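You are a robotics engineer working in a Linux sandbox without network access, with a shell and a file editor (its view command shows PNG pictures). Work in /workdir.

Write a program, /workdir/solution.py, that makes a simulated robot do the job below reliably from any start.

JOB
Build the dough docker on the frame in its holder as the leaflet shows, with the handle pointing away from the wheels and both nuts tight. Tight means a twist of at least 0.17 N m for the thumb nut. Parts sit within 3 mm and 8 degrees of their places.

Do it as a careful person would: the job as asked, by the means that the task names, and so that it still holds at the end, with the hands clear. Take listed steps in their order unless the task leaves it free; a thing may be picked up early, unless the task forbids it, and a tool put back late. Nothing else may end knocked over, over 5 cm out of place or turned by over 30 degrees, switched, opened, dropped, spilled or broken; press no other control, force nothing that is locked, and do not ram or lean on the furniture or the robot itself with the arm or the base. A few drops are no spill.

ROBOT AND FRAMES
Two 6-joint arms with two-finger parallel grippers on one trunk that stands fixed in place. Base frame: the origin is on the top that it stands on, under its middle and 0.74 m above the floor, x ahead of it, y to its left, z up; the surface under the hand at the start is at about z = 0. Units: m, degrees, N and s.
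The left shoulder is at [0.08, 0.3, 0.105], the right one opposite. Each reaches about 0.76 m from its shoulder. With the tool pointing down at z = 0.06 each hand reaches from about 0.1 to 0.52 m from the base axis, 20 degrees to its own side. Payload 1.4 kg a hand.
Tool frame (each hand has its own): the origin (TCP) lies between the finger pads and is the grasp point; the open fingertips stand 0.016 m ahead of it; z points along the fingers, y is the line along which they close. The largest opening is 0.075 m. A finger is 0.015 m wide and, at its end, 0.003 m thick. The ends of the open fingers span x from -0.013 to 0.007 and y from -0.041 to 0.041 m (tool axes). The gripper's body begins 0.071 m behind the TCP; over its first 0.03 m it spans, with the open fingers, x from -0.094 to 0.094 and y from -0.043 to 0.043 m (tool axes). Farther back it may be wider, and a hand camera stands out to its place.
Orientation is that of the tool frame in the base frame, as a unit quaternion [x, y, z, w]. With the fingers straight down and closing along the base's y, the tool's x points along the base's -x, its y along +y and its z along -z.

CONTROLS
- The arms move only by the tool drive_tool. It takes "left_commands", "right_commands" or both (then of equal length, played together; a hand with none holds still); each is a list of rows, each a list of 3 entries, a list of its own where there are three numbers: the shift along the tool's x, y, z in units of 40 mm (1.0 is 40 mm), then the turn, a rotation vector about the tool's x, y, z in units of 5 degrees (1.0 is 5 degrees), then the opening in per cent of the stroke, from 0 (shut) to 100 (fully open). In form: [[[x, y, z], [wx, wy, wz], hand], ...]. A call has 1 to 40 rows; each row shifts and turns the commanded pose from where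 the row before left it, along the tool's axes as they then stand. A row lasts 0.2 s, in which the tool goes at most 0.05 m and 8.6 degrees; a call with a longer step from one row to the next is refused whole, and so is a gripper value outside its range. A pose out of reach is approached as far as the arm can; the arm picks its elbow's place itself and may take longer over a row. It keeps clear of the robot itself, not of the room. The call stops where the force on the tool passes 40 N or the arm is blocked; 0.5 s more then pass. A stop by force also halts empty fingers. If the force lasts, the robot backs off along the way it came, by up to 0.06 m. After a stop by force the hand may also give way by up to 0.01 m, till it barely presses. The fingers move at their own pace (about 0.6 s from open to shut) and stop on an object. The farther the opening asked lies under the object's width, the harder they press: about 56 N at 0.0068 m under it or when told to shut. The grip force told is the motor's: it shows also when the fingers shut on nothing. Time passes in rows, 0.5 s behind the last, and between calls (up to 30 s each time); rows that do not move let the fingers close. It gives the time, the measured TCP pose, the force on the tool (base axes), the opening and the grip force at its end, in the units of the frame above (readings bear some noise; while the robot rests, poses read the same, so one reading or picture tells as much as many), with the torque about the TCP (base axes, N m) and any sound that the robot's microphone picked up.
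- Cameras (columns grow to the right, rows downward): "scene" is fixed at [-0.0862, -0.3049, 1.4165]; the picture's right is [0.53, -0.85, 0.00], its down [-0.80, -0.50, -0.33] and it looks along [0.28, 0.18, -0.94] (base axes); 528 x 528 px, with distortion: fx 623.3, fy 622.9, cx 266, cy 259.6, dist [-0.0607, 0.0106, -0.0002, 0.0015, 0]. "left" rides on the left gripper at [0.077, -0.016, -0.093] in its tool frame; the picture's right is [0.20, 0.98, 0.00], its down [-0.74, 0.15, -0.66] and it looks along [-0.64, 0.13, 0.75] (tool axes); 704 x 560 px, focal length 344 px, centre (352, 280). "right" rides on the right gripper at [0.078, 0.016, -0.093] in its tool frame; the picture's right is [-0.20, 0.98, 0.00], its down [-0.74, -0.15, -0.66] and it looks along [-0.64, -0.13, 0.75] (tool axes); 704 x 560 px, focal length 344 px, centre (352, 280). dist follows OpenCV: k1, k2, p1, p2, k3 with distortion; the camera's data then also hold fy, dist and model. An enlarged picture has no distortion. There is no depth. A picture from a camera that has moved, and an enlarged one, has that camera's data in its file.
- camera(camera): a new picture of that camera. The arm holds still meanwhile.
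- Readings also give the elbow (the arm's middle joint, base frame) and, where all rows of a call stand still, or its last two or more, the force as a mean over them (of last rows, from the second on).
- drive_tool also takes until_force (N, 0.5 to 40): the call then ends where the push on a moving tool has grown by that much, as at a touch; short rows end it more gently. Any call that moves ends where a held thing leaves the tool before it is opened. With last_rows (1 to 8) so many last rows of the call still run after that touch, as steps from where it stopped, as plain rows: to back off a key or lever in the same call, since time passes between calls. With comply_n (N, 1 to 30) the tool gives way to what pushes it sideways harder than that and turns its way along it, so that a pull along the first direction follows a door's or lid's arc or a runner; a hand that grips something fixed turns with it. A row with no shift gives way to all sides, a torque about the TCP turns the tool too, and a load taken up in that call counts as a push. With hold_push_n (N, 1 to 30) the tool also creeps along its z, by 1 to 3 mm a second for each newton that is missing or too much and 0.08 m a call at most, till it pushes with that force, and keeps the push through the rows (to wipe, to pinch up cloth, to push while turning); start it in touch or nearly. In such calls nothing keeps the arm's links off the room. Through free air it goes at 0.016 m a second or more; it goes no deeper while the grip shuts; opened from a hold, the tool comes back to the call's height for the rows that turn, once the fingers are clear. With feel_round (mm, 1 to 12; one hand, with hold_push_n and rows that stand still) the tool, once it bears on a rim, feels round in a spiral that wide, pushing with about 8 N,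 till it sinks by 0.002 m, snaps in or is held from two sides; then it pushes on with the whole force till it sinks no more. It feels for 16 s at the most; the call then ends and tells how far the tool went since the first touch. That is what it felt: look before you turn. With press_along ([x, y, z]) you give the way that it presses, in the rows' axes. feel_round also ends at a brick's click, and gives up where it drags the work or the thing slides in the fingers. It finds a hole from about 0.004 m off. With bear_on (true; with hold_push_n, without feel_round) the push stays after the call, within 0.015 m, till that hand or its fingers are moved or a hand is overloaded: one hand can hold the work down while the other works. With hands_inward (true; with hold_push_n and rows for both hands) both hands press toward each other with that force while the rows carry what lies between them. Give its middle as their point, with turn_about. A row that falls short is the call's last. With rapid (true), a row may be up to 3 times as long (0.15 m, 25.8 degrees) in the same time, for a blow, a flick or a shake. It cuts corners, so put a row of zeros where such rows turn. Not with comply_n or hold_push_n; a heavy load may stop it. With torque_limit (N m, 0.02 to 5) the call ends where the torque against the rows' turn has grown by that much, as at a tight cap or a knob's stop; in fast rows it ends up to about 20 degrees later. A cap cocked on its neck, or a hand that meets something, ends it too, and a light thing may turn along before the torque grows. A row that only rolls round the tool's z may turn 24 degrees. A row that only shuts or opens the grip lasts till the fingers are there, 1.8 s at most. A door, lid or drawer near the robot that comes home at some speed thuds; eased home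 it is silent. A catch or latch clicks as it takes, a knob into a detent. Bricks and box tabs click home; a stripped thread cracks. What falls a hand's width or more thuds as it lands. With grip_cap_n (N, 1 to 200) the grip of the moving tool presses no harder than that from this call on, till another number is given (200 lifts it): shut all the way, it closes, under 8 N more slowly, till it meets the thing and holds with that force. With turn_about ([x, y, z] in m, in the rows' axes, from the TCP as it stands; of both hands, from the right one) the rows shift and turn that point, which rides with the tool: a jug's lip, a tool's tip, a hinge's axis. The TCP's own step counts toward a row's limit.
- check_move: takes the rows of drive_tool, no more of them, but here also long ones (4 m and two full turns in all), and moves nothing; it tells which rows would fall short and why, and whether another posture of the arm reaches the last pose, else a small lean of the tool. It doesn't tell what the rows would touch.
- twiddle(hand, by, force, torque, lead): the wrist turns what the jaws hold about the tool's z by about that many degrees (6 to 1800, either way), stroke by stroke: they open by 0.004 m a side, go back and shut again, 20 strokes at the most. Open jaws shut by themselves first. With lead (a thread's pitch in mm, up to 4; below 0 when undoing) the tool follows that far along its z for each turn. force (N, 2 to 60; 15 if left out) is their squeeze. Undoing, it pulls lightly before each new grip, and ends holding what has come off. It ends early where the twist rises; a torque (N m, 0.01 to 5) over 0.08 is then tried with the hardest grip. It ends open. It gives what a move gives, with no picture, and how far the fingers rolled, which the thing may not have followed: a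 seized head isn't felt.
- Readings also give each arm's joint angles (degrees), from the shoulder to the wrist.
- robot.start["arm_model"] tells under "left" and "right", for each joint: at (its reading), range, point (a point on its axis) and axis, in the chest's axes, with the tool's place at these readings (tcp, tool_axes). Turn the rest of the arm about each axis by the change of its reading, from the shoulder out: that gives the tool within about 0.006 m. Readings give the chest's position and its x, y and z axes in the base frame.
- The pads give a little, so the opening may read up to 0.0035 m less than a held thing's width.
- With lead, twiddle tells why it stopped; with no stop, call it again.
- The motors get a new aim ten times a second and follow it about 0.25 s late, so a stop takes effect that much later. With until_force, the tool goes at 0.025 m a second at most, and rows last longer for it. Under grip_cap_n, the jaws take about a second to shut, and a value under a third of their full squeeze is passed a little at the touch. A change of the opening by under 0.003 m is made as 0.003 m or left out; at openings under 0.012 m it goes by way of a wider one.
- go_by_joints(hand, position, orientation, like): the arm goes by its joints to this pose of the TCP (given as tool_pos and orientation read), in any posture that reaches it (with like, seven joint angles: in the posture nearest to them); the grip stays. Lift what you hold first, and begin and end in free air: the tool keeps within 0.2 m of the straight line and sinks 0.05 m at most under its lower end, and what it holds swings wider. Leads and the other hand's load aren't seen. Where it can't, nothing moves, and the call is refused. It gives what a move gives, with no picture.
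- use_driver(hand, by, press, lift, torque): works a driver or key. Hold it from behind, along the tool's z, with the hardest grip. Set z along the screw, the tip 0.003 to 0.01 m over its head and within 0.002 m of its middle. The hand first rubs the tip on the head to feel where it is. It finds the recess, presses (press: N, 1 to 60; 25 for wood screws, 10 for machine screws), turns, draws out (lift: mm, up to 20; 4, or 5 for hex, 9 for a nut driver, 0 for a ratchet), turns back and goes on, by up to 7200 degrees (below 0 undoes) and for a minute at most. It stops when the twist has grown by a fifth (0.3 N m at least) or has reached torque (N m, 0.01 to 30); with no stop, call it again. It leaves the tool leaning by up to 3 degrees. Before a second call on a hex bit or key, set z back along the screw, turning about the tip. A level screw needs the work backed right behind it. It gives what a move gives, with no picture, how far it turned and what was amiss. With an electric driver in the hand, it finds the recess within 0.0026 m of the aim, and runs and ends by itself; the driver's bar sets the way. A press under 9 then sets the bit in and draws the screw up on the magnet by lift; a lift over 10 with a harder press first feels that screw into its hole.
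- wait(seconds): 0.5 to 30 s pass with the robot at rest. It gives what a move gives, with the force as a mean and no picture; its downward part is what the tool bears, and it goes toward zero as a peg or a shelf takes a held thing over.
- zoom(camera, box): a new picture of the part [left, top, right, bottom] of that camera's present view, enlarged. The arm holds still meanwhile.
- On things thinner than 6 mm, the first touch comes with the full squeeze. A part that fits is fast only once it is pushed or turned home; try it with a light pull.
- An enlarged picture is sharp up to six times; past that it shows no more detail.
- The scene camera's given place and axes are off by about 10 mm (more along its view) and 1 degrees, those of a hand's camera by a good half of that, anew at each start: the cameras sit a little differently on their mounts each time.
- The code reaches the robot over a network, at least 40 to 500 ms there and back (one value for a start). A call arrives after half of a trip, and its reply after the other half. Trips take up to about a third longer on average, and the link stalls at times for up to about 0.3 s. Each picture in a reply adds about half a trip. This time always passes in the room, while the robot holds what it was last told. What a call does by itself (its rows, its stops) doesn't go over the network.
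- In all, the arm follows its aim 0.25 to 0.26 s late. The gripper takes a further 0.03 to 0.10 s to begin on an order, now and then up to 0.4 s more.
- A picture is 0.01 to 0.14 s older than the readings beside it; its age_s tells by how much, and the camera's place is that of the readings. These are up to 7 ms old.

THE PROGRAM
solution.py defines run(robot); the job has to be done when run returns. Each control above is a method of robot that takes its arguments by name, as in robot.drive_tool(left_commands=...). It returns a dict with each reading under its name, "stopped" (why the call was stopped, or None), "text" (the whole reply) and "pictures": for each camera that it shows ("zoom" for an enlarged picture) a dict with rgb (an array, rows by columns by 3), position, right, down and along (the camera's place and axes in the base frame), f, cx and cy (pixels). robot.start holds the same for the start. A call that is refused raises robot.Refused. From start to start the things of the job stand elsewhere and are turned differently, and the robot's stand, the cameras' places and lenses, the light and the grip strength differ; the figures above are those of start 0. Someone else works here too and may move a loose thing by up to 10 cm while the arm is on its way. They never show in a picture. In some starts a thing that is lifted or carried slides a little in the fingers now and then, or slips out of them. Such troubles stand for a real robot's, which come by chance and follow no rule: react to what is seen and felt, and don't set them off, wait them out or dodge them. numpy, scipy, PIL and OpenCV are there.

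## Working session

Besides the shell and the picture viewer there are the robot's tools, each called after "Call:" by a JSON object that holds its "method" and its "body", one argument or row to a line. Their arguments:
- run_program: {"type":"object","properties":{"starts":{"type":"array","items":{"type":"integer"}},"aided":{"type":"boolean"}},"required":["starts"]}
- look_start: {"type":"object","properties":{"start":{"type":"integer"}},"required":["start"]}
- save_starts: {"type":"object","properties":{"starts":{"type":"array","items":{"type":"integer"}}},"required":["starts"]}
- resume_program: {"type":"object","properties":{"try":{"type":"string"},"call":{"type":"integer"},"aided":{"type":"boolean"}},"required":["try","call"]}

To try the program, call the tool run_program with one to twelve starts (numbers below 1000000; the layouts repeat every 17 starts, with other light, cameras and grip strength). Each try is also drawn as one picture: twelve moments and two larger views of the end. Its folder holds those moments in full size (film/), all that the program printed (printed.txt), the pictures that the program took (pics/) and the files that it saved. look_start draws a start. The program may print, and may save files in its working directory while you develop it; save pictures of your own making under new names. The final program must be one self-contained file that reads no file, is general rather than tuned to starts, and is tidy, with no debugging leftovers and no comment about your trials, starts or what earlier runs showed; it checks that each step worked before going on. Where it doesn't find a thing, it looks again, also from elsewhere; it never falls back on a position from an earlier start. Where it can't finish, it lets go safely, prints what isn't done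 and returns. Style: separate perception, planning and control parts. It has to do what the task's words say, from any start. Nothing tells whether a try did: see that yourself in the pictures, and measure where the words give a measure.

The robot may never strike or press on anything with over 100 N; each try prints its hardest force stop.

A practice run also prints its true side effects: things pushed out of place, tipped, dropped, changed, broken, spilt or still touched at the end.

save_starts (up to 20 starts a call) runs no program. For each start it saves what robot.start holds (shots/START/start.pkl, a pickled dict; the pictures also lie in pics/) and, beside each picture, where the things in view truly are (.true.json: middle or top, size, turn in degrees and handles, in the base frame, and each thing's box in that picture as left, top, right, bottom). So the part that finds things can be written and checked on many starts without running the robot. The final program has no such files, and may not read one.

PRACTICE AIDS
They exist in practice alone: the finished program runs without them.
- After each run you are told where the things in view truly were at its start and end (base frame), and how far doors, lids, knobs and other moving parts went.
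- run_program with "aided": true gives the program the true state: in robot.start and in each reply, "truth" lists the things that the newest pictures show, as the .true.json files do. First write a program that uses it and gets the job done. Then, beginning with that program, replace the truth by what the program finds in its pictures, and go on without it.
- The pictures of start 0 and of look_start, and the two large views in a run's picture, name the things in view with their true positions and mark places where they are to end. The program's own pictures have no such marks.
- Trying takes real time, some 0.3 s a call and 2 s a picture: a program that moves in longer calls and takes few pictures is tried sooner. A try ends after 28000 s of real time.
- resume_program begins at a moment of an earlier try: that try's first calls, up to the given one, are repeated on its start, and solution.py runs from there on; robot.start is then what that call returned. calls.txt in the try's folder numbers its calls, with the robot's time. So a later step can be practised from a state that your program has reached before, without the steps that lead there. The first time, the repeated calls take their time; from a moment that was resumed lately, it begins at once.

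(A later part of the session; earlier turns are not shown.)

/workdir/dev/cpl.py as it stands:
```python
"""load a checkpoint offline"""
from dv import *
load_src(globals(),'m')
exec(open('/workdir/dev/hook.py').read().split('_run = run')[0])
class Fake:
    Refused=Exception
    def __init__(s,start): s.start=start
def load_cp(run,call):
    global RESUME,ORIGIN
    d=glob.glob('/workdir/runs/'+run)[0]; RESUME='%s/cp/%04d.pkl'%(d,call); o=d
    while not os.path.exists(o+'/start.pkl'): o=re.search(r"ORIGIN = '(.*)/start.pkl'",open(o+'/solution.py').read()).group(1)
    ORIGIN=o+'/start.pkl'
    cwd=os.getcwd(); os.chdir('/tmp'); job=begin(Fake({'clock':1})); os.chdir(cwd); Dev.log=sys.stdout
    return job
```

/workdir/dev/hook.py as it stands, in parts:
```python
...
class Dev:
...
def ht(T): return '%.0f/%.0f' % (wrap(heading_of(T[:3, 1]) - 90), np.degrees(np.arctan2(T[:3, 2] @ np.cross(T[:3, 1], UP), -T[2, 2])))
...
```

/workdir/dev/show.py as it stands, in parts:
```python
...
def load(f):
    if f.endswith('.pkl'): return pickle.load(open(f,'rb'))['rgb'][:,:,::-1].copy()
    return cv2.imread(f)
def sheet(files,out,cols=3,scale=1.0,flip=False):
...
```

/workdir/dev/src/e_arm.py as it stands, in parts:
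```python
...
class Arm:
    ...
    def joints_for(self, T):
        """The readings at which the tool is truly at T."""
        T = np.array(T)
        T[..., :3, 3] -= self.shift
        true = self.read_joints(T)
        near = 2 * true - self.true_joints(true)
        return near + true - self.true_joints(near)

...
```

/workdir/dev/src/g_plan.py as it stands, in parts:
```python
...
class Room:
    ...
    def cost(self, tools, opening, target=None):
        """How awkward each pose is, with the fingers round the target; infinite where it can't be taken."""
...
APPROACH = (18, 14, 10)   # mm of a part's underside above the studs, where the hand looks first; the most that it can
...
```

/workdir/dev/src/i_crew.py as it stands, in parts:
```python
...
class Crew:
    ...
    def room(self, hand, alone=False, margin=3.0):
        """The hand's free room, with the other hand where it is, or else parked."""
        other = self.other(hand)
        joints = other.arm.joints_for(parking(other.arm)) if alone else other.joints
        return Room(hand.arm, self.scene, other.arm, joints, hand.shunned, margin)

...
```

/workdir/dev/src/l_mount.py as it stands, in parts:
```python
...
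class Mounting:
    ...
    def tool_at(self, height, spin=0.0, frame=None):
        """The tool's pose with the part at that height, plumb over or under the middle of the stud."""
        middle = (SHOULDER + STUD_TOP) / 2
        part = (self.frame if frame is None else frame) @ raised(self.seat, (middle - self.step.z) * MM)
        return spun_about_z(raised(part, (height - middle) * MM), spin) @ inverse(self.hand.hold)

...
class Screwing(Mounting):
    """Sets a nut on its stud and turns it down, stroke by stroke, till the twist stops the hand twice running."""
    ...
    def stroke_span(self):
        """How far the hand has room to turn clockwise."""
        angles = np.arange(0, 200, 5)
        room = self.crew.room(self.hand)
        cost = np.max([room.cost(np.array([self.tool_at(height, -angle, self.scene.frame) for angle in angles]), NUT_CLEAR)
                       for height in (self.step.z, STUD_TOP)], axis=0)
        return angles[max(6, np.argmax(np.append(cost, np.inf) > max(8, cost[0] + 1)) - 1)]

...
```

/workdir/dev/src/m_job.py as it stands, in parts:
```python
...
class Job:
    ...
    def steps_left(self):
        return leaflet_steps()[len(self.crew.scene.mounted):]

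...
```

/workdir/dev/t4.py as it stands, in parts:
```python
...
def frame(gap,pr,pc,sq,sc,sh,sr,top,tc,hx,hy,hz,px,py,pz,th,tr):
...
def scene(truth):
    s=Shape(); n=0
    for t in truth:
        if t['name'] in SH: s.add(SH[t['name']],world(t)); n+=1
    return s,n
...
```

```bash
cd /workdir/dev && cat src/e_arm.py
```

```text
# =============================================================================
# The arms: kinematics, and the errors of their readings
# =============================================================================
UPPER_ARM, FOREARM, WRIST, FOREARM_BEND = 0.264, 0.2522, 0.0739, np.radians(13.75)
TCP_FROM_WRIST = np.array([0.044, 0.0, 0.1664])
JOINT_LOW = np.array([-148.0, -88, 30, -88, -88, -118])
JOINT_HIGH = np.array([148.0, 118, 175, 88, 88, 118])
MAX_OPENING = 75.0


def spun(axis, angles):
    """Rotations about one of the base axes by all the angles (radians)."""
    R = np.zeros(np.shape(angles) + (3, 3))
    i, j = (axis + 1) % 3, (axis + 2) % 3
    R[..., axis, axis] = 1
    R[..., i, i] = R[..., j, j] = np.cos(angles)
    R[..., j, i], R[..., i, j] = np.sin(angles), -np.sin(angles)
    return R


def tool_pose(position, heading, tilt):
    """The tool leaning by tilt from straight down, its fingertips toward the heading."""
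    return pose(position, spun(2, np.radians(heading)) @ spun(1, np.radians(180 - tilt)))


def camera_pose(picture):
    left, _, right = np.linalg.svd(np.column_stack([picture[k] for k in ("right", "down", "along")]))
    return pose(picture["position"], left @ right)


def read_pose(reply, side):
    return pose(reply[f"{side}_tool_pos"], Rotation.from_quat(reply[f"{side}_orientation"]).as_matrix())


class Arm:
    """Joint angles are those read; the tool truly stands where they and their errors put it.

    All methods also take stacks of joint angles or poses.
    """

    def __init__(self, side, start):
        self.side = side
        points = np.array(start["arm_model"][side]["point"]) + start["chest position"]
        self.base = np.append(points[0, :2], points[1, 2])
        self.shoulder_lead = np.linalg.norm(points[1, :2] - points[0, :2])
        self.outward = np.sign(self.base[1])
        reading = read_pose(start, side)
        self.home = self.read_joints(reading)
        self.lens = Picture.of(start["pictures"][side])
        self.read_mount = inverse(reading) @ camera_pose(start["pictures"][side])
        self.mount = self.read_mount
        self.set_errors(np.zeros(12))

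    def set_errors(self, errors):
        """Joint offsets, a shift of the whole arm (mm) and a turn of the camera about the TCP."""
        self.errors = errors
        self.shift = errors[6:9] * MM + (self.reading(self.home) - self.reading(self.home + errors[:6]))[:3, 3]
        self.camera_turn = pose(rotation=turn(errors[9:]))

    def bones(self, joints):
        """Shoulder, elbow, end of the forearm and wrist."""
        swing, lift, elbow, nod = np.moveaxis(np.radians(joints), -1, 0)[:4]
        out = direction(np.degrees(swing))
        points = [self.base + self.shoulder_lead * out]
        for length, angle in ((UPPER_ARM, lift), (FOREARM, lift + elbow - FOREARM_BEND), (WRIST, lift + elbow + nod)):
            points.append(points[-1] + length * (np.sin(angle)[..., None] * out + np.cos(angle)[..., None] * UP))
        return points

    def reading(self, joints):
        """The tool's pose as the robot reads it."""
        swing, lift, elbow, nod, sway, roll = np.moveaxis(np.radians(joints), -1, 0)
        T = np.zeros(swing.shape + (4, 4))
        T[..., :3, :3] = spun(2, swing) @ spun(1, lift + elbow + nod) @ spun(0, -sway) @ spun(2, roll)
        T[..., :3, 3] = self.bones(joints)[-1] + T[..., :3, :3] @ TCP_FROM_WRIST
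        T[..., 3, 3] = 1
        return T

    def read_joints(self, T):
        """The joint angles that give this reading; NaN where it is out of reach."""
        wrist = T[..., :3, 3] - T[..., :3, :3] @ TCP_FROM_WRIST - self.base
        swing = np.arctan2(wrist[..., 1], wrist[..., 0])
        R = spun(2, -swing) @ T[..., :3, :3]
        pitch = np.arctan2(R[..., 0, 2], R[..., 2, 2]) % (2 * np.pi)
        sway = np.arcsin(np.clip(R[..., 1, 2], -1, 1))
        roll = np.arctan2(R[..., 1, 0], R[..., 1, 1])
        out = np.hypot(wrist[..., 0], wrist[..., 1]) - self.shoulder_lead - WRIST * np.sin(pitch)
        up = wrist[..., 2] - WRIST * np.cos(pitch)
        cosine = (out ** 2 + up ** 2 - UPPER_ARM ** 2 - FOREARM ** 2) / (2 * UPPER_ARM * FOREARM)
        bend = np.arccos(np.where(np.abs(cosine) < 1, cosine, np.nan))
        lift = np.arctan2(out, up) - np.arctan2(FOREARM * np.sin(bend), UPPER_ARM + FOREARM * np.cos(bend))
        elbow = bend + FOREARM_BEND
        return np.degrees(np.stack([swing, lift, elbow, pitch - lift - elbow, sway, roll], axis=-1))

    @staticmethod
    def sag(joints):
        """How far the arm's own weight bends it beyond its readings."""
        _, lift, elbow, nod, sway, _ = np.moveaxis(np.radians(joints), -1, 0)
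        pitch = lift + elbow + nod
        hand = np.sin(pitch) * (0.15 * np.cos(sway) + 0.012)
        whole = hand + 0.325 * np.sin(lift + elbow - FOREARM_BEND) + 0.47 * np.sin(lift)
        return np.stack([0 * hand, whole, 0 * hand, 5.5 * hand, 0.3 * np.cos(pitch) * np.sin(sway), 0 * hand], axis=-1)

    @staticmethod
    def friction(joints):
        """Degrees by which each joint trails its command when it moves."""
        return np.array([0.14, 0.17 + 0.3 * max(0.0, np.sin(np.radians(joints[1]))), 0.15, 0.17, 0.2, 0.16])

    def true_joints(self, joints):
        return joints + self.errors[:6] + self.sag(joints) - self.sag(self.home)

    def tool(self, joints):
        """Where the tool truly is."""
        T = self.reading(self.true_joints(joints))
        T[..., :3, 3] += self.shift
        return T

    def camera(self, joints):
        return self.tool(joints) @ self.camera_in_tool

    @property
    def camera_in_tool(self):
        return self.camera_turn @ self.mount

    def joints_for(self, T):
        """The readings at which the tool is truly at T."""
        T = np.array(T)
        T[..., :3, 3] -= self.shift
        true = self.read_joints(T)
        near = 2 * true - self.true_joints(true)
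        return near + true - self.true_joints(near)

    @staticmethod
    def slack(joints):
        """Degrees left to the nearest joint limit; negative out of reach."""
        return np.nan_to_num(np.minimum(joints - JOINT_LOW, JOINT_HIGH - joints).min(-1), nan=-90)


@dataclass
class Shot:
    """A view from a hand camera, with the readings that it was taken at."""
    arm: Arm
    joints: np.ndarray
    view: View

    @property
    def camera(self):
        return self.arm.camera(self.joints)

    def seen(self, T):
        """A pose in the base frame as the camera should see it."""
        return inverse(self.camera) @ T

    def doubt(self, seen, shift=0.7 * MM, twist=0.3):
        """Covariance of such a pose, in its own axes, if the hand is off by that much."""
        lever = carried(inverse(self.arm.camera_in_tool @ seen), np.zeros(3))
        spread = np.eye(6)
        spread[:3, 3:] = -np.cross(lever, np.eye(3))
        return spread @ np.linalg.inv(trust(shift, twist, twist)) @ spread.T


# =============================================================================
# Perception: calibration
# =============================================================================
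def fit_mount(arm, shut, others):
    """Finds where the camera sits from its views of the fingers: one shut, and others by their openings."""
    belief = inverse(arm.read_mount)
    weights = trust(6 * MM, 0.4, 0.4)
    guesses = [shifted(belief, UP * depth * MM) for depth in range(-18, 19, 4)]
    best = Fit(belief, 0.0, 0, weights)
    starts = [start for guess in guesses for start in sweep(finger_shape(0), shut.coarse(belief, 1.4), guess, 16 * MM, 6)]
    for _, T in sorted(starts, key=lambda start: -start[0])[:6]:
        for blur in (5, 4, 3, 2, 1.5, 1, 1):
            fits = [refine(finger_shape(opening), view, T, belief, weights / (len(others) + 1), (blur,))
                    for opening, view in [(0, shut), *others.items()]]
            firmness = sum(fit.weights for fit in fits)
            step = np.linalg.solve(firmness, sum(fit.weights @ drift(T, fit.pose) for fit in fits))
            T = T @ pose(step[:3], turn(np.degrees(step[3:])))
        found = Fit(T, np.mean([fit.support for fit in fits]), 0, firmness)
        best = max(best, found, key=lambda fit: fit.support)
    return best


class Calibration:
    """Works out the errors of both arms, and the holder's place, from sightings of the frame in it."""
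    SPREAD = np.array([0.5, 0.35, 0.5, 2.6, 1.6, 2.4, 1.0, 1.0, 1.0, 0.45, 0.3, 0.2])

    def __init__(self, arms):
        self.arms, self.sightings, self.place = arms, [], None
        self.vote = 0.0      # for the frame standing as first seen, and not end for end

    def standing(self, turned):
        return upright(np.append(self.place[:2] * MM, 0), self.place[2] + 180 * turned)

    @property
    def holder(self):
        return self.standing(self.vote < 0)

    def count(self, arm):
        return sum(sighting[0].arm is arm for sighting in self.sightings)

    def add(self, shot, fit, lead):
        """Takes in a fit, whose evidence is ahead by that lead of the same fit end for end."""
        seen = shot.camera @ fit.pose
        if self.place is None:
            self.place = np.append(seen[:2, 3] / MM, yaw_of(seen))
        turned = abs(wrap(yaw_of(seen) - self.place[2])) > 90
        self.vote += -lead if turned else lead
        doubt = np.linalg.inv(fit.weights) + shot.doubt(fit.pose)
        self.sightings.append((shot, turned, fit.pose, np.linalg.cholesky(np.linalg.inv(doubt)).T))
        start = np.concatenate([self.place] + [arm.errors for arm in self.arms])
        self._misfit(least_squares(self._misfit, start, loss="soft_l1", f_scale=2.0, ftol=1e-4).x)

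    def _misfit(self, values):
        self.place = values[:3]
        for arm, errors in zip(self.arms, values[3:].reshape(-1, 12)):
            arm.set_errors(errors)
        return np.concatenate([arm.errors / self.SPREAD for arm in self.arms]
                              + [root @ drift(shot.seen(self.standing(turned)), seen)
                                 for shot, turned, seen, root in self.sightings])
```

```bash
cd /workdir/runs/023_start16/dbg; ls | grep -E "sight.jpg" | tr '\n' ' '; cat /workdir/dev/show.py | head -30; cat /workdir/dev/src/d_fit.py
```

```text
0099_sight.jpg 0101_sight.jpg 0125_sight.jpg 0128_sight.jpg 0137_sight.jpg 0140_sight.jpg 0164_sight.jpg 0166_sight.jpg 0168_sight.jpg 0205_sight.jpg 0207_sight.jpg 0231_sight.jpg 0233_sight.jpg 0261_sight.jpg 0263_sight.jpg 0266_sight.jpg 0288_sight.jpg 0290_sight.jpg 0315_sight.jpg 0317_sight.jpg 0319_sight.jpg 0342_sight.jpg 0345_sight.jpg 0370_sight.jpg 0372_sight.jpg 0398_sight.jpg 0400_sight.jpg 0416_sight.jpg 0419_sight.jpg 0422_sight.jpg 0442_sight.jpg 0444_sight.jpg 0447_sight.jpg 0470_sight.jpg 0473_sight.jpg 0475_sight.jpg 0495_sight.jpg 0497_sight.jpg 0500_sight.jpg 0519_sight.jpg 0521_sight.jpg 0524_sight.jpg 0568_sight.jpg 0571_sight.jpg 0595_sight.jpg 0597_sight.jpg 0599_sight.jpg 0628_sight.jpg 0630_sight.jpg 0633_sight.jpg import sys,pickle,cv2,numpy as np
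def load(f):
    if f.endswith('.pkl'): return pickle.load(open(f,'rb'))['rgb'][:,:,::-1].copy()
    return cv2.imread(f)
def sheet(files,out,cols=3,scale=1.0,flip=False):
    ims=[]
    for f in files:
        im=load(f) if isinstance(f,str) else f[1]
        if flip: im=im[::-1,::-1].copy()
        if im.shape[:2]!=(560,704):
            k=min(560/im.shape[0],704/im.shape[1]); im=cv2.resize(im,None,fx=k,fy=k); c=np.zeros((560,704,3),np.uint8); c[:im.shape[0],:im.shape[1]]=im[:560,:704]; im=c
        im=cv2.resize(im,None,fx=scale,fy=scale,interpolation=cv2.INTER_AREA)
        cv2.putText(im,(f if isinstance(f,str) else f[0]).split('/')[-1][:40],(4,14),0,.5,(0,255,255),1); ims.append(im)
    while len(ims)%cols: ims.append(ims[0]*0)
    cv2.imwrite(out,np.vstack([np.hstack(ims[i:i+cols]) for i in range(0,len(ims),cols)]))
if __name__=='__main__':
    sheet(sys.argv[5:],sys.argv[1],int(sys.argv[2]),float(sys.argv[3]),int(sys.argv[4]))
# =============================================================================
# Perception: fitting edge models to pictures
# =============================================================================
class Picture:
    """One picture with its camera's lens; points are given in the camera's axes."""

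    def __init__(self, rgb, focal, centre):
        self.rgb, self.focal, self.centre = rgb, focal, np.array(centre, float)
        self.size = np.array(rgb.shape[1::-1])
        self._slopes, self._reduced = None, {}

    @classmethod
    def of(cls, data):
        return cls(np.asarray(data["rgb"]), data["f"], (data["cx"] - 0.5, data["cy"] - 0.5))

    def reduced(self, factor):
        """The same view with about that many times fewer pixels across."""
        factor = 2 ** (round(2 * np.log2(factor)) / 2)
        if factor <= 1:
            return self
        if factor not in self._reduced:
            rgb = cv2.resize(self.rgb, None, fx=1 / factor, fy=1 / factor, interpolation=cv2.INTER_AREA)
            self._reduced[factor] = Picture(rgb, self.focal / factor, (self.centre + 0.5) / factor - 0.5)
        return self._reduced[factor]

    def project(self, points):
        return self.centre + self.focal * points[..., :2] / np.maximum(points[..., 2:], 1e-3)

    def rays(self, pixels):
        flat = (np.asarray(pixels, float) - self.centre) / self.focal
        return np.concatenate([flat, np.ones_like(flat[..., :1])], axis=-1)

    def contains(self, pixels, margin=3):
        return np.all((pixels > margin) & (pixels < self.size - 1 - margin), axis=-1)

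    def slopes(self):
        """Structure tensor of the log colours, in units of the picture's own grain."""
        if self._slopes is None:
            image = cv2.GaussianBlur(np.log(self.rgb.astype(np.float32) + 40), (0, 0), 0.9)
            gx = cv2.Scharr(image, cv2.CV_32F, 1, 0, scale=1 / 32)
            gy = cv2.Scharr(image, cv2.CV_32F, 0, 1, scale=1 / 32)
            tensor = np.dstack([np.sum(gx * gx, 2), np.sum(gx * gy, 2), np.sum(gy * gy, 2)])
            grain = np.percentile(tensor[::4, ::4, 0] + tensor[::4, ::4, 2], 35)
            self._slopes = tensor / np.float32(8 * grain + 0.012 ** 2)
        return self._slopes

    def contrast(self, pixels, normals):
        """How strong an edge with each row's normal is at that row's pixels."""
        tensor = cv2.remap(self.slopes(), pixels.astype(np.float32), None, cv2.INTER_LINEAR)
        nx, ny = normals[:, :1].astype(np.float32), normals[:, 1:].astype(np.float32)
        across = nx * nx * tensor[..., 0] + 2 * nx * ny * tensor[..., 1] + ny * ny * tensor[..., 2]
        along = tensor[..., 0] + tensor[..., 2] - across
        return np.sqrt(np.maximum(across - 4 * along, 0))

    def crossings(self, pixels, normals, reach):
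        """Edges met along each normal: their distances in pixels and how sure each is."""
        steps = np.arange(-reach - 1, reach + 2)
        profile = self.contrast(pixels[:, None] + steps[None, :, None] * normals[:, None], normals)
        before, here, after = profile[:, :-2], profile[:, 1:-1], profile[:, 2:]
        peak = (here > before) & (here >= after)
        offsets = steps[1:-1] + 0.5 * (after - before) / np.maximum(2 * here - before - after, 1e-6) * peak
        return offsets, peak * here ** 2 / (1 + here ** 2)


@dataclass
class View:
    """Pictures taken from one place, and the solids in front of the camera (in its axes)."""
    pictures: list
    blind: Shape = field(default_factory=Shape)

    def behind(self, shape, T):
        """The same view with one more thing that hides edges."""
        return View(self.pictures, Shape().add(self.blind).add(shape, T, edges=False))

    def wide(self):
        return View(self.pictures[-1:], self.blind)

    def coarse(self, T, pixels_per_mm):
        """Its sharpest picture that holds the place, reduced to about that scale there."""
        place = T[:3, 3]
        picture = max(self.pictures, key=lambda p: p.focal if p.contains(p.project(place), 20) else -p.focal)
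        return View([picture.reduced(picture.focal * MM / max(place[2], 0.03) / pixels_per_mm)], self.blind)

    def edges(self, shape, T):
        """The shape's visible edge points and their normals, each in the sharpest picture that holds it."""
        points, tangents = shape.outline(inverse(T)[:3, 3])
        points, tangents = carried(T, points), tangents @ T[:3, :3].T
        free = (points[:, 2] > 0.02) & ~self.blind.hides(points, np.zeros(3))
        for picture in sorted(self.pictures, key=lambda p: -p.focal):
            mine = free & picture.contains(picture.project(points))
            free &= ~mine
            if mine.any():
                run = unit(tangents[mine, :2] - points[mine, :2] * tangents[mine, 2:] / points[mine, 2:])
                yield picture, points[mine], np.column_stack([-run[:, 1], run[:, 0]])


@dataclass
class Fit:
    pose: np.ndarray        # of the shape in the camera's axes
    support: float          # the share of its visible edges that the pictures show
    count: int              # how many edge points were in view
    weights: np.ndarray     # how firmly they fix its shift and turn, in its own axes

    @property
    def evidence(self):
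        """How many more of its edge points are shown than chance would give."""
        return (self.support - 0.2) * self.count


def trust(shift, tilt, spin):
    """Weights for a pose believed to within that shift (m), tilt of its z axis and spin about it."""
    spread = np.concatenate([np.broadcast_to(shift, 3), np.radians([*np.broadcast_to(tilt, 2), spin])])
    return np.diag(spread ** -2.0)


def drift(belief, T):
    """Shift and turn (radians) from the believed pose to T, in T's axes."""
    return np.concatenate([(T[:3, 3] - belief[:3, 3]) @ T[:3, :3],
                           np.radians(turn_vector(belief[:3, :3].T @ T[:3, :3]))])


def support_of(shape, view, T, slack=1.0):
    """How well the pictures show the shape's edges at pose T, and how many are in view."""
    found = [np.zeros(0)]
    for picture, points, normals in view.edges(shape, T):
        offsets, sureness = picture.crossings(picture.project(points), normals, int(2 * slack + 1))
        found.append((sureness * np.exp(-0.5 * (offsets / slack) ** 2)).max(1))
    found = np.concatenate(found)
    return float(found.sum() / (len(found) + 10)), len(found)


def refine(shape, view, start, belief, weights, blurs=(3, 2, 1.4, 1, 0.8)):
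    """Slides the shape onto the nearest edges, held loosely to the believed pose.

    The blurs (pixels) tell how far an edge may lie from the shape in each round.
    """
    T, firmness = start, weights
    for blur in blurs:
        rows, offsets, sureness = [], [], []
        for picture, points, normals in view.edges(shape, T):
            found = picture.crossings(picture.project(points), normals, int(2.5 * blur + 1))
            depth = points[:, 2:]
            pull = picture.focal / depth * np.column_stack([normals, -np.sum(normals * points[:, :2] / depth, 1)])
            rows.append(np.hstack([pull, np.cross(points - T[:3, 3], pull)]).reshape(-1, 3) @ T[:3, :3])
            offsets.append(found[0])
            sureness.append(found[1])
        if not rows:
            break
        rows, offsets, sureness = np.vstack(rows).reshape(-1, 6), np.vstack(offsets), np.vstack(sureness)
        held = weights @ drift(belief, T)
        step = np.zeros(6)
        for _ in range(4):
            match = sureness * np.exp(-0.5 * ((offsets - (rows @ step)[:, None]) / blur) ** 2)
            match /= (match.sum(1, keepdims=True) + 0.25) * blur ** 2 * max(1.0, len(rows) / 100)
            firmness = (rows.T * match.sum(1)) @ rows + weights
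            step = np.linalg.solve(firmness, rows.T @ np.sum(match * offsets, 1) - held)
        T = T @ pose(step[:3], turn(np.degrees(step[3:])))
    return Fit(T, *support_of(shape, view, T), firmness)


def sweep(shape, view, guess, reach, keep):
    """Tries the guessed pose at all shifts across the view, up to reach (m); the best with their scores."""
    found = []
    for picture, points, normals in view.edges(shape, guess):
        middle, every = points.mean(0), max(1, len(points) // 120)
        span = min(40, int(reach * picture.focal / middle[2]) + 1)
        steps = np.arange(-span, span + 1.0)
        shifts = np.stack(np.meshgrid(steps, steps), axis=-1).reshape(-1, 2)
        contrast = picture.contrast(picture.project(points[::every])[:, None] + shifts, normals[::every])
        score = np.sum(contrast / (1.5 + contrast), 0) / (len(contrast) + 10)
        score = score.reshape(len(steps), -1)
        peaks = np.flatnonzero(score >= cv2.dilate(score, np.ones((5, 5), np.uint8)))
        for index in peaks[np.argsort(-score.flat[peaks])[:keep]]:
            goal = picture.rays(picture.project(middle) + shifts[index]) * middle[2]
            found.append((score.flat[index], shifted(guess, goal - middle)))
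    return found


def locate(shape, view, guesses, weights, reach, scale=1.5, keep=3):
    """The best fit within reach (m) of any of the guessed poses, each of which is trusted by those weights."""
    coarse = view.coarse(guesses[0], scale)
    starts = [(score, T, guess) for guess in guesses for score, T in sweep(shape, coarse, guess, reach, keep)]
    fits = []
    for _, T, guess in sorted(starts, key=lambda start: -start[0])[:keep]:
        T = refine(shape, coarse, T, guess, weights, (2, 1.4, 1)).pose
        fits.append(refine(shape, view, T, guess, weights))
    return max(fits, key=lambda fit: fit.evidence, default=Fit(guesses[0], 0.0, 0, weights))
```

```bash
cd /workdir/dev && cat > t42.py <<'E'
import sys,pickle,cv2,numpy as np
from show import sheet
def raw(f,k=0): return cv2.imdecode(pickle.load(open(f,'rb'))['pics'][k][0],1)[:,:,::-1].copy()
if __name__=='__main__':
    sheet([(f,raw(f)) for f in sys.argv[4:]],sys.argv[1],int(sys.argv[2]),float(sys.argv[3]))
E
D=/workdir/runs/023_start16/dbg; python t42.py /tmp/a.png 3 0.75 $D/0398_sight.pkl $D/0416_sight.pkl $D/0419_sight.pkl $D/0442_sight.pkl $D/0470_sight.pkl $D/0495_sight.pkl
```

```text
(no output)
```

View /tmp/a.png

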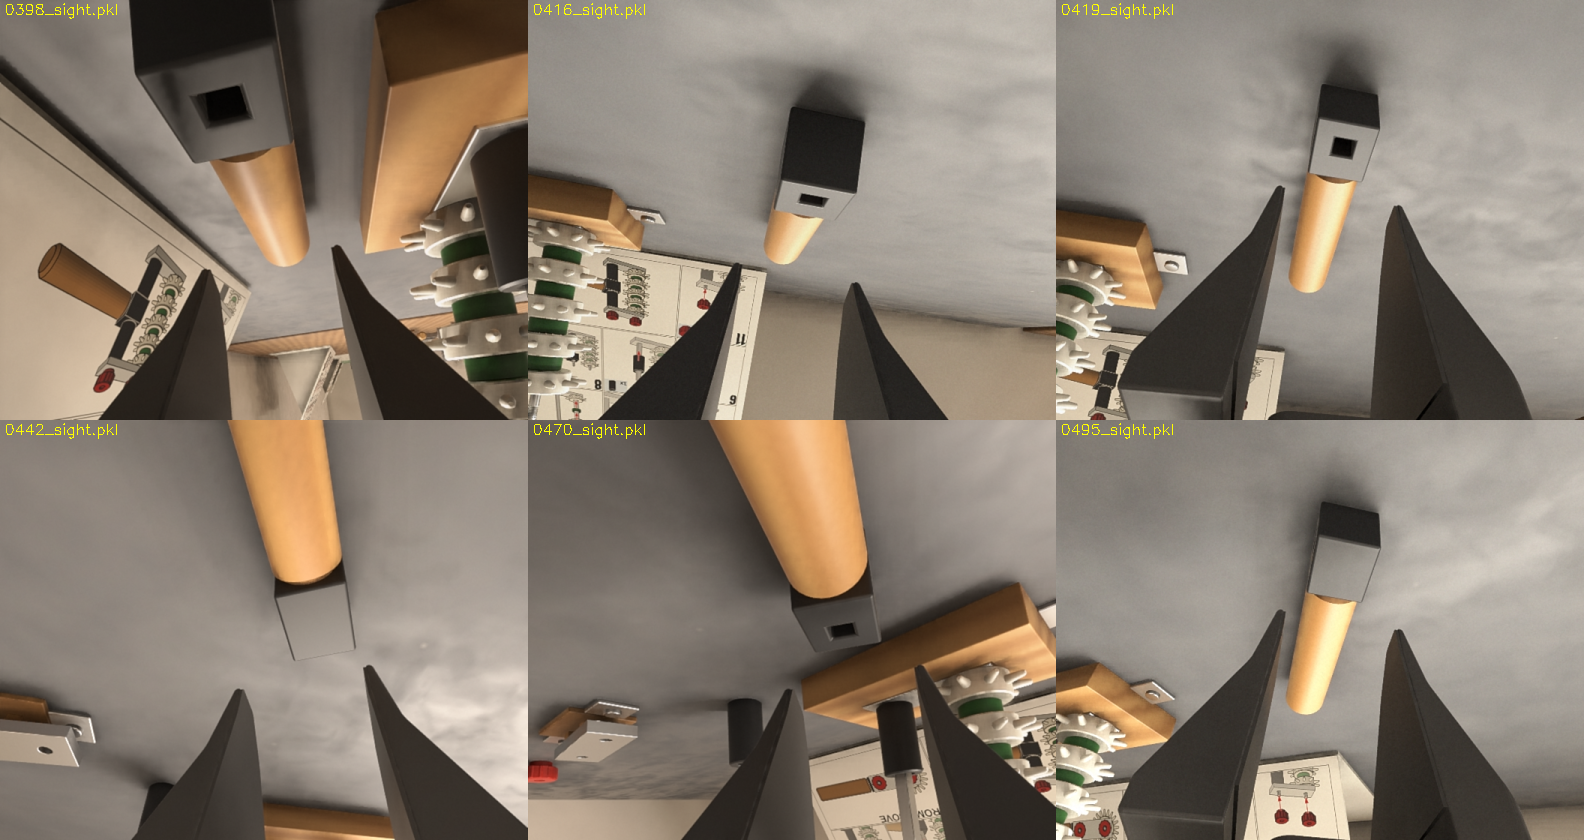

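```bash
cd /workdir/runs; grep -v '  > ' 023_start16/log.txt | awk '$1>=622' | grep -v -E "  down |watch" | cut -c1-210 | head -70
```

```text
 623   806 checkpoint step 623 real 1410 cpu 108
 623   806 PLAN thumb nut on the round post, 120 mm up right [ 0.4 -0.4] -10/40 6.4 True
 628   815 twin 0.23
 628   815 sight thumb nut 0.6 [-5.   2.8  3.1] est-true [-3.4  0.9  2.6] yaw 0.0 true tilt 0 est 0.0
 630   817 twin 0.23
 630   817 sight thumb nut 0.62 [-0.3  0.1  0.1] est-true [-3.7  1.   2.7] yaw 0.0 true tilt 0 est 0.0
 631   819    settle [ 2.1 -0.1  0.6]
 632   820    settle [ 0.2 -0.1 -0.9]
 633   820 sight thumb nut 0.52 [ 4.2 -1.4 -2.8] est-true [ 0.5 -0.4 -0.1] yaw 0.0 true tilt 0 est 0.0
 634   821    settle [ 0.6  0.2 -0.2]
 635   823 gripped 23.2 23.3
 637   824 held 0.5 294 [-1.1 -0.3  1. ] [-0.1 -0.9 -0. ] est-true [ 0.1 -1.2  0.5] yaw 0.0 true tilt 1 est 0.6
 637   824 seat 90/39 6.77
 642   834 held 0.57 294 [ 0.1  0.  -0.1] [-0.1 -0.1 -0. ] est-true [ 0.   0.4 -0.4] yaw 0.0 true tilt 2 est 0.4
 642   834 frame 0.49 327 [-22.7   1.4 164.7] lean [ 0.3 -0.4] est-true [0.6 0.1 0.1] yaw -0.2 true tilt 0 est 0.4
 643   834 fused [-22.1   1.3 164.7] lean [-0.4 -1.1] true mid [-23.    2.  173.5] tilt 2 frame tilt 0
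 645   837 held 0.54 293 [-0.5 -0.1  0.1] [ 0.8 -0.6  0. ] est-true [ 1.2 -1.3  0.2] yaw 0.0 true tilt 2 est 0.8
 645   837 frame 0.52 355 [-25.   -0.6 155.3] lean [0.8 0.5] est-true [ 1.2 -1.1  0.2] yaw -0.2 true tilt 0 est 0.7
 646   837 fused [-25.4  -0.5 155. ] lean [ 0.  -0.1] true mid [-26.    0.  163.5] tilt 2 frame tilt 0
 647   840    settle [ 0.6 -2.3  0.8]
 648   841    settle [-0.5  1.3  4.4]
 649   842    settle [ 0.5 -0.9  0.4]
 651   843 held 0.51 291 [ 1.   0.1 -0.2] [-0.  -2.3 -0. ] est-true [ 1.2 -0.4  0.5] yaw 0.0 true tilt 0 est 1.5
 651   843 frame 0.51 327 [-25.8  -0.6 147.2] lean [ 2.3 -0.5] est-true [ 1.1 -0.9  0.6] yaw -0.3 true tilt 0 est 1.0
 652   843 fused [-26.1  -0.6 147. ] lean [ 1.6 -0.7] true mid [-26.    0.  155.5] tilt 0 frame tilt 0
 652   843 EDGE 150.0 None 147.04 [-0.2  1.  -1.2]
 654   850 checkpoint fasten 654 real 1513 cpu 114
 654   850 SETBACK the right arm cannot reach that far
 656   852 SETBACK there is no way to the frame
 658   854 SETBACK there is no way to the frame
 659   855 SETBACK there is no way to the frame
 660   856 SETBACK there is no way to the frame
 661   857 SETBACK there is no way to the frame
 663   863 END real 1530 cpu 114
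```

```bash
cd /workdir/runs; grep -E "STROKE|SETBACK" 023_start15/log.txt | cut -c1-200 | awk '{$2=""; print}' | sed 's/the torque grew.*measured one/TORQUE/; s/stopped in row//' | cut -c1-170 | head -80
```

```text
465  SETBACK no grip is found that can seat it
511  SETBACK no grip is found that can seat it
559  SETBACK no grip is found that can seat it
605  SETBACK no grip is found that can seat it
655  SETBACK no grip is found that can seat it
839  STROKE 0 130 of 130 23.0 56.2 [ 1. 2. -0.6] [-0.12, -0.06, 0.05] None nut [450 116 155] y-179 t0 | frame [450 90 81] y-91 t0
844  STROKE 1 130 of 130 22.7 55.9 [ 3.1 1.9 -1.6] [-0.1, 0.09, 0.04] None nut [448 116 155] y52 t1 | frame [449 90 81] y-91 t1
848  STROKE 2 130 of 130 22.2 45.3 [ 1.5 -0.1 -0.5] [-0.04, -0.01, 0.11] None nut [450 115 154] y-77 t0 | frame [450 90 81] y-91 t0
852  STROKE 3 130 of 130 21.8 34.0 [ 1.8 -0.3 0.3] [-0.03, -0.03, 0.06] None nut [449 115 154] y152 t1 | frame [450 89 82] y-91 t0
856  STROKE 4 130 of 130 21.9 34.3 [ 1.7 -0.5 -0.5] [-0.04, 0.04, 0.1] None nut [449 115 154] y22 t1 | frame [449 89 82] y-91 t0
860  STROKE 5 130 of 130 22.3 45.0 [ 1. -0.6 -0.6] [-0.01, 0.01, 0.09] None nut [450 115 153] y-109 t0 | frame [450 90 81] y-91 t0
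864  STROKE 6 130 of 130 22.7 50.9 [ 1.2 -1.1 -1.2] [-0.06, 0.03, 0.09] None nut [449 115 153] y120 t1 | frame [450 89 82] y-91 t1
869  STROKE 7 130 of 130 23.0 56.3 [ 1.8 -0.4 -2. ] [0.01, 0.02, 0.1] None nut [450 115 153] y-10 t1 | frame [450 89 82] y-91 t1
873  STROKE 8 130 of 130 23.2 56.8 [ 2.1 -0.9 -0.6] [0.0, 0.04, 0.05] None nut [449 115 152] y-139 t1 | frame [449 90 81] y-91 t0
877  STROKE 9 130 of 130 23.1 56.9 [ 2. -0.5 -1.9] [-0.03, 0.02, 0.07] None nut [449 115 152] y92 t1 | frame [449 90 81] y-91 t1
881  STROKE 10 130 of 130 22.7 46.1 [ 2.3 0.1 -1.3] [-0.02, 0.05, 0.1] None nut [449 115 152] y-36 t1 | frame [449 89 82] y-91 t1
885  STROKE 11 130 of 130 21.9 35.0 [ 1. -0.7 -1.2] [0.02, 0.0, 0.08] None nut [450 115 151] y-164 t1 | frame [450 89 82] y-91 t0
889  STROKE 12 130 of 130 21.9 34.4 [ 1.8 -0.8 -1.2] [0.0, 0.01, 0.02] None nut [450 116 151] y67 t0 | frame [450 90 81] y-91 t0
894  STROKE 13 130 of 130 22.6 45.9 [ 1. -0.7 -1.1] [-0.06, 0.01, 0.05] None nut [450 115 150] y-63 t0 | frame [450 89 81] y-91 t0
898  STROKE 14 130 of 130 22.9 54.8 [ 1.1 -0.8 -2.4] [-0.01, 0.02, 0.05] None nut [450 115 150] y169 t0 | frame [450 89 82] y-91 t0
902  STROKE 15 130 of 130 23.2 53.5 [ 1. -0.9 -0.9] [-0.07, -0.01, 0.0] None nut [450 115 150] y40 t0 | frame [450 89 82] y-91 t0
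906  STROKE 16 116 of 130 23.1 57.2 [0. 0. 0.] [-0.06, 0.03, 0.01]  35 (left hand): TORQUE nut [451 115 149
910  STROKE 17 2 of 35.0 21.8 50.8 [0. 0. 0.] [0.06, -0.01, 0.03]  4 (left hand): TORQUE nut [449 116 149]
916  SETBACK  6 (right hand): the force on the tool passed its limit at 40 N (the readings are from after the stop); the commanded pose is now the measured one
969  STROKE 0 120 of 120 22.1 44.9 [-0.5 1. -0.2] [-0.01, -0.05, 0.1] None nut [451 116 149] y-78 t0 | nut [451 64 155] y-29 t0 | frame [451 90 81] y-91 t0
974  STROKE 1 120 of 120 22.7 56.3 [-0.3 4.3 1.5] [0.03, -0.09, 0.0] None nut [450 116 149] y-78 t0 | nut [450 64 154] y-149 t0 | frame [450 90 81] y-91 t0
978  STROKE 2 120 of 120 23.2 56.6 [-0.2 2.3 -0.8] [-0.1, -0.04, 0.06] None nut [450 116 149] y-78 t0 | nut [450 64 154] y92 t0 | frame [450 90 81] y-91 t0
982  STROKE 3 120 of 120 21.9 34.6 [-0.7 2.2 1.5] [-0.14, -0.07, 0.07] None nut [451 116 149] y-78 t0 | nut [450 64 154] y-27 t0 | frame [450 90 81] y-91 t0
986  STROKE 4 120 of 120 23.0 56.8 [-1.2 1.9 2. ] [-0.07, -0.08, 0.1] None nut [451 116 149] y-78 t0 | nut [451 64 153] y-146 t0 | frame [450 90 81] y-91 t0
990  STROKE 5 120 of 120 23.1 56.5 [-1.5 1.9 3.7] [-0.05, -0.02, 0.07] None nut [452 116 149] y-78 t1 | nut [451 64 153] y96 t1 | frame [451 90 81] y-91 t1
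994  STROKE 6 120 of 120 21.9 34.2 [0.1 1.4 2.4] [-0.05, -0.02, 0.05] None nut [450 116 149] y-78 t0 | nut [449 64 153] y-23 t0 | frame [450 90 81] y-91 t0
999  STROKE 7 120 of 120 23.1 56.9 [-1.2 1.7 4.6] [-0.11, -0.05, 0.13] None nut [452 116 149] y-78 t1 | nut [451 64 152] y-142 t1 | frame [451 90 81] y-91 t1
1003  STROKE 8 120 of 120 22.8 56.3 [-0.3 1.3 2.9] [-0.06, -0.03, 0.06] None nut [451 116 149] y-78 t0 | nut [450 64 152] y100 t0 | frame [450 90 81] y-91 t0
1007  STROKE 9 120 of 120 22.1 45.5 [-0.9 1.1 3. ] [-0.01, -0.11, 0.11] None nut [451 116 149] y-78 t0 | nut [450 64 152] y-20 t0 | frame [450 90 81] y-91 t0
1011  STROKE 10 120 of 120 23.2 56.8 [-0.2 1. 3.4] [-0.11, -0.11, 0.05] None nut [451 116 149] y-78 t0 | nut [450 64 151] y-139 t0 | frame [450 90 81] y-91 t0
1015  STROKE 11 120 of 120 22.6 45.0 [-0.8 1. 2.9] [-0.02, -0.06, 0.03] None nut [451 116 149] y-78 t0 | nut [450 64 151] y104 t0 | frame [450 90 81] y-91 t0
1019  STROKE 12 120 of 120 22.6 45.5 [-0.6 0.4 3.3] [0.09, -0.08, 0.11] None nut [451 116 149] y-78 t0 | nut [450 64 151] y-15 t0 | frame [450 90 81] y-91 t0
1024  STROKE 13 120 of 120 23.3 57.0 [-0.1 0.4 4.9] [-0.03, -0.09, 0.05] None nut [451 116 149] y-78 t0 | nut [450 64 150] y-134 t0 | frame [450 90 81] y-91 t0
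1028  STROKE 14 120 of 120 22.0 44.5 [-0.4 0.1 4. ] [-0.05, -0.1, 0.03] None nut [451 116 149] y-78 t0 | nut [450 64 150] y109 t0 | frame [450 90 81] y-91 t0
1032  STROKE 15 120 of 120 23.0 56.8 [0. 0.5 2.4] [-0.06, -0.06, 0.08] None nut [451 116 149] y-78 t0 | nut [450 64 150] y-10 t0 | frame [450 90 81] y-91 t0
1036  STROKE 16 120 of 120 23.1 53.1 [-0.3 -0.4 3.9] [0.0, -0.06, 0.05] None nut [450 64 149] y-128 t0 | nut [451 116 149] y-78 t0 | frame [450 90 81] y-91 t0
1040  STROKE 17 120 of 120 22.0 51.7 [0.1 0.5 4.7] [-0.07, -0.09, 0.08] None nut [450 64 149] y113 t0 | nut [451 116 149] y-78 t0 | frame [450 90 81] y-91 t0
1044  STROKE 18 41 of 120 23.2 53.6 [0. 0. 0.] [0.02, -0.03, -0.06]  14 (left hand): TORQUE nut [450 65 149
1048  STROKE 19 6 of 35.0 23.3 57.9 [0. 0. 0.] [0.04, -0.03, -0.07]  5 (left hand): TORQUE nut [449 65 149]
```

```bash
cd /workdir/dev && export OMP_NUM_THREADS=1 && grep -v '  > ' ../runs/023_start15/log.txt | awk '$1>=908 && $1<=970' | cut -c1-200; cat > t43.py <<'E'
from cpl import *
job=load_cp('023_start16',654); name,(side,x,seat,frame)=Dev.state
crew=job.crew; hand=crew.hands[1]; step=job.steps_left[0]
m=Screwing(crew,hand,step,crew.scene.frame@seat); m.frame=frame
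print(hand.arm.errors, ht(hand.tool), hand.joints)
print('span',m.stroke_span())
for a in range(0,140,15):
    T=m.tool_at(145,-a); T2=m.tool_at(145,-a,crew.scene.frame); print(a,ht(T),hand.arm.joints_for(T),ht(T2),hand.arm.joints_for(T2),crew.room(hand).cost(T2[None],50))
for h in APPROACH: T=m.tool_at(150+h,0,crew.scene.frame); print(hand.arm.joints_for(T),crew.room(hand,margin=1).cost(T[None],50))
E
python t43.py
```

```text
 909  1891 POST 0.55 291 0.57 [-26.2  -0.3 141.3] lean [ 1.2 -1. ] seat 141.0
 910  1895 STROKE 17 2 of 35.0 21.8 50.8 [0. 0. 0.] [0.06, -0.01, 0.03] stopped in row 4 (left hand): the torque grew by the amount asked; the commanded pose is now the measured one nut [449 116 149] 
 912  1897 checkpoint step 912 real 3584 cpu 213
 912  1897 PLAN thumb nut on the square post, 120 mm up right [ 0.5 -0.2] 10/30 9.7 False
 916  1906 SETBACK stopped in row 6 (right hand): the force on the tool passed its limit at 40 N (the readings are from after the stop); the commanded pose is now the measured one
 916  1906 PLAN thumb nut on the square post, 120 mm up right [ 0.5 -0.2] 10/30 9.7 False
 919  1911 twin 0.3
 919  1911 sight thumb nut 0.54 [-4.7  1.7  3.4] est-true [-5.   0.2  2.9] yaw -0.0 true tilt 0 est 0.0
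 921  1913 twin 0.26
 921  1913 sight thumb nut 0.56 [-0.8  0.1  0.8] est-true [-5.8  0.3  3.7] yaw -0.0 true tilt 0 est 0.0
 922  1916    settle [ 0.6 -0.4  2. ]
 923  1916 sight thumb nut 0.5 [ 5.3  0.1 -4.4] est-true [-0.5  0.4 -0.7] yaw -0.0 true tilt 0 est 0.0
 924  1918    settle [-2.  -0.7 -1.2]
 925  1919    settle [0.1 0.2 0. ]
 926  1921 gripped 23.1 21.4
 928  1922 held 0.47 275 [ 0.7 -0.2  0.5] [-0.3 -1.5 -0. ] est-true [-0.3 -0.2 -0.3] yaw -0.0 true tilt 0 est 1.4
 931  1927 held 0.51 276 [ 0.3 -0.1 -0.1] [-0.1 -0.2 -0. ] est-true [1.  0.1 2.4] yaw 0.0 true tilt 2 est 0.2
 935  1934 PLAN thumb nut on the square post, 120 mm up left [ 0.2 -0.1] -70/40 4.6 True
 940  1946 twin 0.21
 940  1946 sight thumb nut 0.51 [-4.   4.5  9. ] est-true [-4.   0.5  8.5] yaw 0.0 true tilt 0 est 0.0
 942  1948 twin 0.31
 942  1948 sight thumb nut 0.51 [ 1.1 -2.5 -0.8] est-true [-2.9 -2.   7.7] yaw 0.0 true tilt 0 est 0.0
 943  1951    settle [1.4 0.3 2. ]
 944  1952    settle [1.2 0.3 2. ]
 945  1952 sight thumb nut 0.54 [ 1.9 -3.5 -3. ] est-true [-1.  -5.5  4.6] yaw 0.0 true tilt 0 est 0.0
 946  1954    settle [ 0.4  2.3 -1.2]
 947  1956    settle [-0.2  2.1 -1.2]
 948  1957    settle [ 0.8  1.2 -0.4]
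 949  1959 gripped 23.3 20.8
 951  1960 held 0.48 294 [-0.7  0.4  0.1] [ 0.8 -1.7 -0. ] est-true [ 1.1 -4.5  5.6] yaw -0.0 true tilt 1 est 1.3
 951  1960 seat 30/38 4.44
 956  1973 held 0.54 295 [ 1.2 -0.1 -0.1] [-0.2 -0.3  0. ] est-true [ 0.1  1.4 -0. ] yaw -0.0 true tilt 1 est 0.7
 956  1973 frame 0.53 1160 [ 31.8   2.7 169.8] lean [-0.1 -0.6] est-true [0.9 0.9 0.1] yaw -0.6 true tilt 0 est 0.2
 957  1973 watch 0.5 0.52 221 [ 35.3   2.5 169.7] lean [1.  0.3]
 957  1973 fused [ 31.7   2.8 169.7] lean [ 0.3 -0.1] true mid [ 32.    3.  178.5] tilt 1 frame tilt 0
 959  1978 held 0.5 294 [ 0.2  0.1 -0. ] [-0.4 -0.2 -0. ] est-true [0.8 1.5 0.8] yaw 0.0 true tilt 1 est 0.6
 959  1978 frame 0.49 1383 [ 28.7   1.3 155. ] lean [-0.1 -0.2] est-true [1.2 0.9 0.6] yaw -0.6 true tilt 0 est 0.4
 960  1978 watch 0.47 0.48 219 [ 33.4   0.7 155.2] lean [0.5 1.2]
 960  1978 fused [ 28.7   1.2 155. ] lean [0.2 0.5] true mid [ 29.    1.  163.5] tilt 1 frame tilt 0
 961  1982    settle [ 1.  -2.1  1.1]
 962  1983    settle [ 0.5 -3.4  1.3]
 963  1984    settle [ 0.7 -0.8 -0.1]
 965  1986 held 0.48 266 [ 0.5  0.2 -0.1] [ 0.3 -1.1 -0. ] est-true [1.  0.7 0.3] yaw -0.0 true tilt 0 est 1.4
 965  1986 frame 0.48 1497 [ 25.6   0.7 147.1] lean [ 0.9 -0.9] est-true [1.2 0.2 0.1] yaw -0.4 true tilt 0 est 0.4
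 966  1986 watch 0.45 0.54 231 [ 27.7   0.  147.1] lean [ 3.  -0.7]
 966  1986 fused [ 25.8   0.3 147.1] lean [ 1.8 -0.7] true mid [ 26.    0.  155.5] tilt 0 frame tilt 0
 966  1986 EDGE 150.0 None 147.08 [-0.1  0.3 -2.2]
 968  1996 checkpoint fasten 968 real 3805 cpu 224
 969  2003 STROKE 0 120 of 120 22.1 44.9 [-0.5  1.  -0.2] [-0.01, -0.05, 0.1] None nut [451 116 149] y-78 t0 | nut [451  64 155] y-29 t0 | frame [451  90  81] y-91 t0
[ 0.1  0.1 -0.2  0.8  0.   1.5  0.  -0.1  1.2  0.5  0.1  0. ] 93/39 [ 31.7  44.   36.7  77.1  34.2 -55.5]
span 30
0 94/38 [ 32.   48.5  28.   83.1  33.5 -56.8] 94/39 [ 31.7  46.4  32.5  80.2  34.  -57.2] [inf]
15 79/38 [ 33.4  35.7  51.6  63.4  26.6 -39.6] 79/39 [ 33.   34.8  53.8  61.7  27.2 -39.9] [0.3]
30 64/38 [ 35.3  29.7  62.1  52.8  17.7 -24.1] 64/39 [ 34.9  28.9  64.   51.2  18.3 -24.3] [0.1]
45 49/38 [37.6 26.7 67.2 47.4  7.3 -9.8] 49/39 [ 37.2  25.9  69.   45.8   8.  -10. ] [0.]
60 34/38 [40.1 26.1 68.2 46.5 -3.6  4. ] 34/39 [39.7 25.3 70.  44.8 -3.   3.8] [0.]
75 19/38 [ 42.5  27.9  65.2  49.8 -14.3  18. ] 19/39 [ 42.2  27.   67.2  48.  -13.7  17.7] [0.1]
90 4/38 [ 44.6  32.3  57.6  57.9 -23.9  33. ] 4/39 [ 44.3  31.2  59.9  55.9 -23.4  32.7] [0.3]
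105 -11/38 [ 46.3  40.8  42.5  72.3 -31.8  49.6] -11/39 [ 46.   39.1  45.9  69.7 -31.3  49.2] [0.5]
120 -26/39 [nan nan nan nan nan nan] -26/39 [nan nan nan nan nan nan] [inf]
135 -41/39 [nan nan nan nan nan nan] -41/39 [nan nan nan nan nan nan] [inf]
[nan nan nan nan nan nan] [inf]
[nan nan nan nan nan nan] [inf]
[nan nan nan nan nan nan] [inf]
```

```bash
cd /workdir/runs/023_start15; sed -n 912,919p calls.txt | cut -c1-330; awk '$1>=912 && $1<=919' log.txt | cut -c1-300; cd /workdir/dev; python - <<'E'
import pickle,numpy as np
s=pickle.load(open('/workdir/runs/023_start15/start.pkl','rb')); print(s['arm_model']['left']['range'], s['arm_model']['left']['at'])
c=pickle.load(open('/workdir/runs/023_start15/cp/0912.pkl','rb'))
for h in c['hands']: print(h['reply']['right_tool_pos'],h['reply']['right_joint angles'],h['reply']['left_tool_pos'],h['reply']['right_wrist_force'],h['reply']['clock'], h['bias'].round(2))
E
```

```text
912 1897.4 s drive_tool
913 1898.7 s check_move
914 1903.2 s drive_tool
915 1903.7 s check_move
916 1905.9 s drive_tool
917 1907.1 s check_move
918 1911.0 s drive_tool
919 1911.4 s zoom
 912  1897 checkpoint step 912 real 3584 cpu 213
 912  1897 PLAN thumb nut on the square post, 120 mm up right [ 0.5 -0.2] 10/30 9.7 False
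 916  1906   > stops so far: 1, the hardest at 40 N
 916  1906   > stopped in row 6 (right hand): the force on the tool passed its limit at 40 N (the readings are from after the stop); the commanded pose is now the measured one
 916  1906 SETBACK stopped in row 6 (right hand): the force on the tool passed its limit at 40 N (the readings are from after the stop); the commanded pose is now the measured one
 916  1906 PLAN thumb nut on the square post, 120 mm up right [ 0.5 -0.2] 10/30 9.7 False
 918  1911   > stops so far: 1, the hardest at 40 N
 919  1911 twin 0.3
 919  1911 sight thumb nut 0.54 [-4.7  1.7  3.4] est-true [-5.   0.2  2.9] yaw -0.0 true tilt 0 est 0.0
[[-148.0, 173.0], [-88.0, 118.0], [0.0, 0.0], [2.0, 175.0], [-88.0, 88.0], [2.0, 178.0], [-118.0, 118.0]] [0.41, 25.09, 0.0, 75.95, 79.76, 89.8, 0.44]
[0.1185, -0.5139, 0.2186] [-74.8, -24.1, 0.0, 103.6, 71.1, 89.5, -1.8] [0.4451, 0.1163, 0.1865] [0.0, -0.2, 0.4] 1897.4 [-0.11  0.08 -0.25  0.01  0.09 -0.06]
[0.1194, -0.514, 0.2192] [-74.6, -23.9, 0.0, 103.3, 71.3, 89.3, -1.9] [0.4458, 0.1143, 0.1658] [0.4, -0.5, 2.5] 1627.7 [-0.04  0.35 -1.    0.79 -0.06 -0.03]
```

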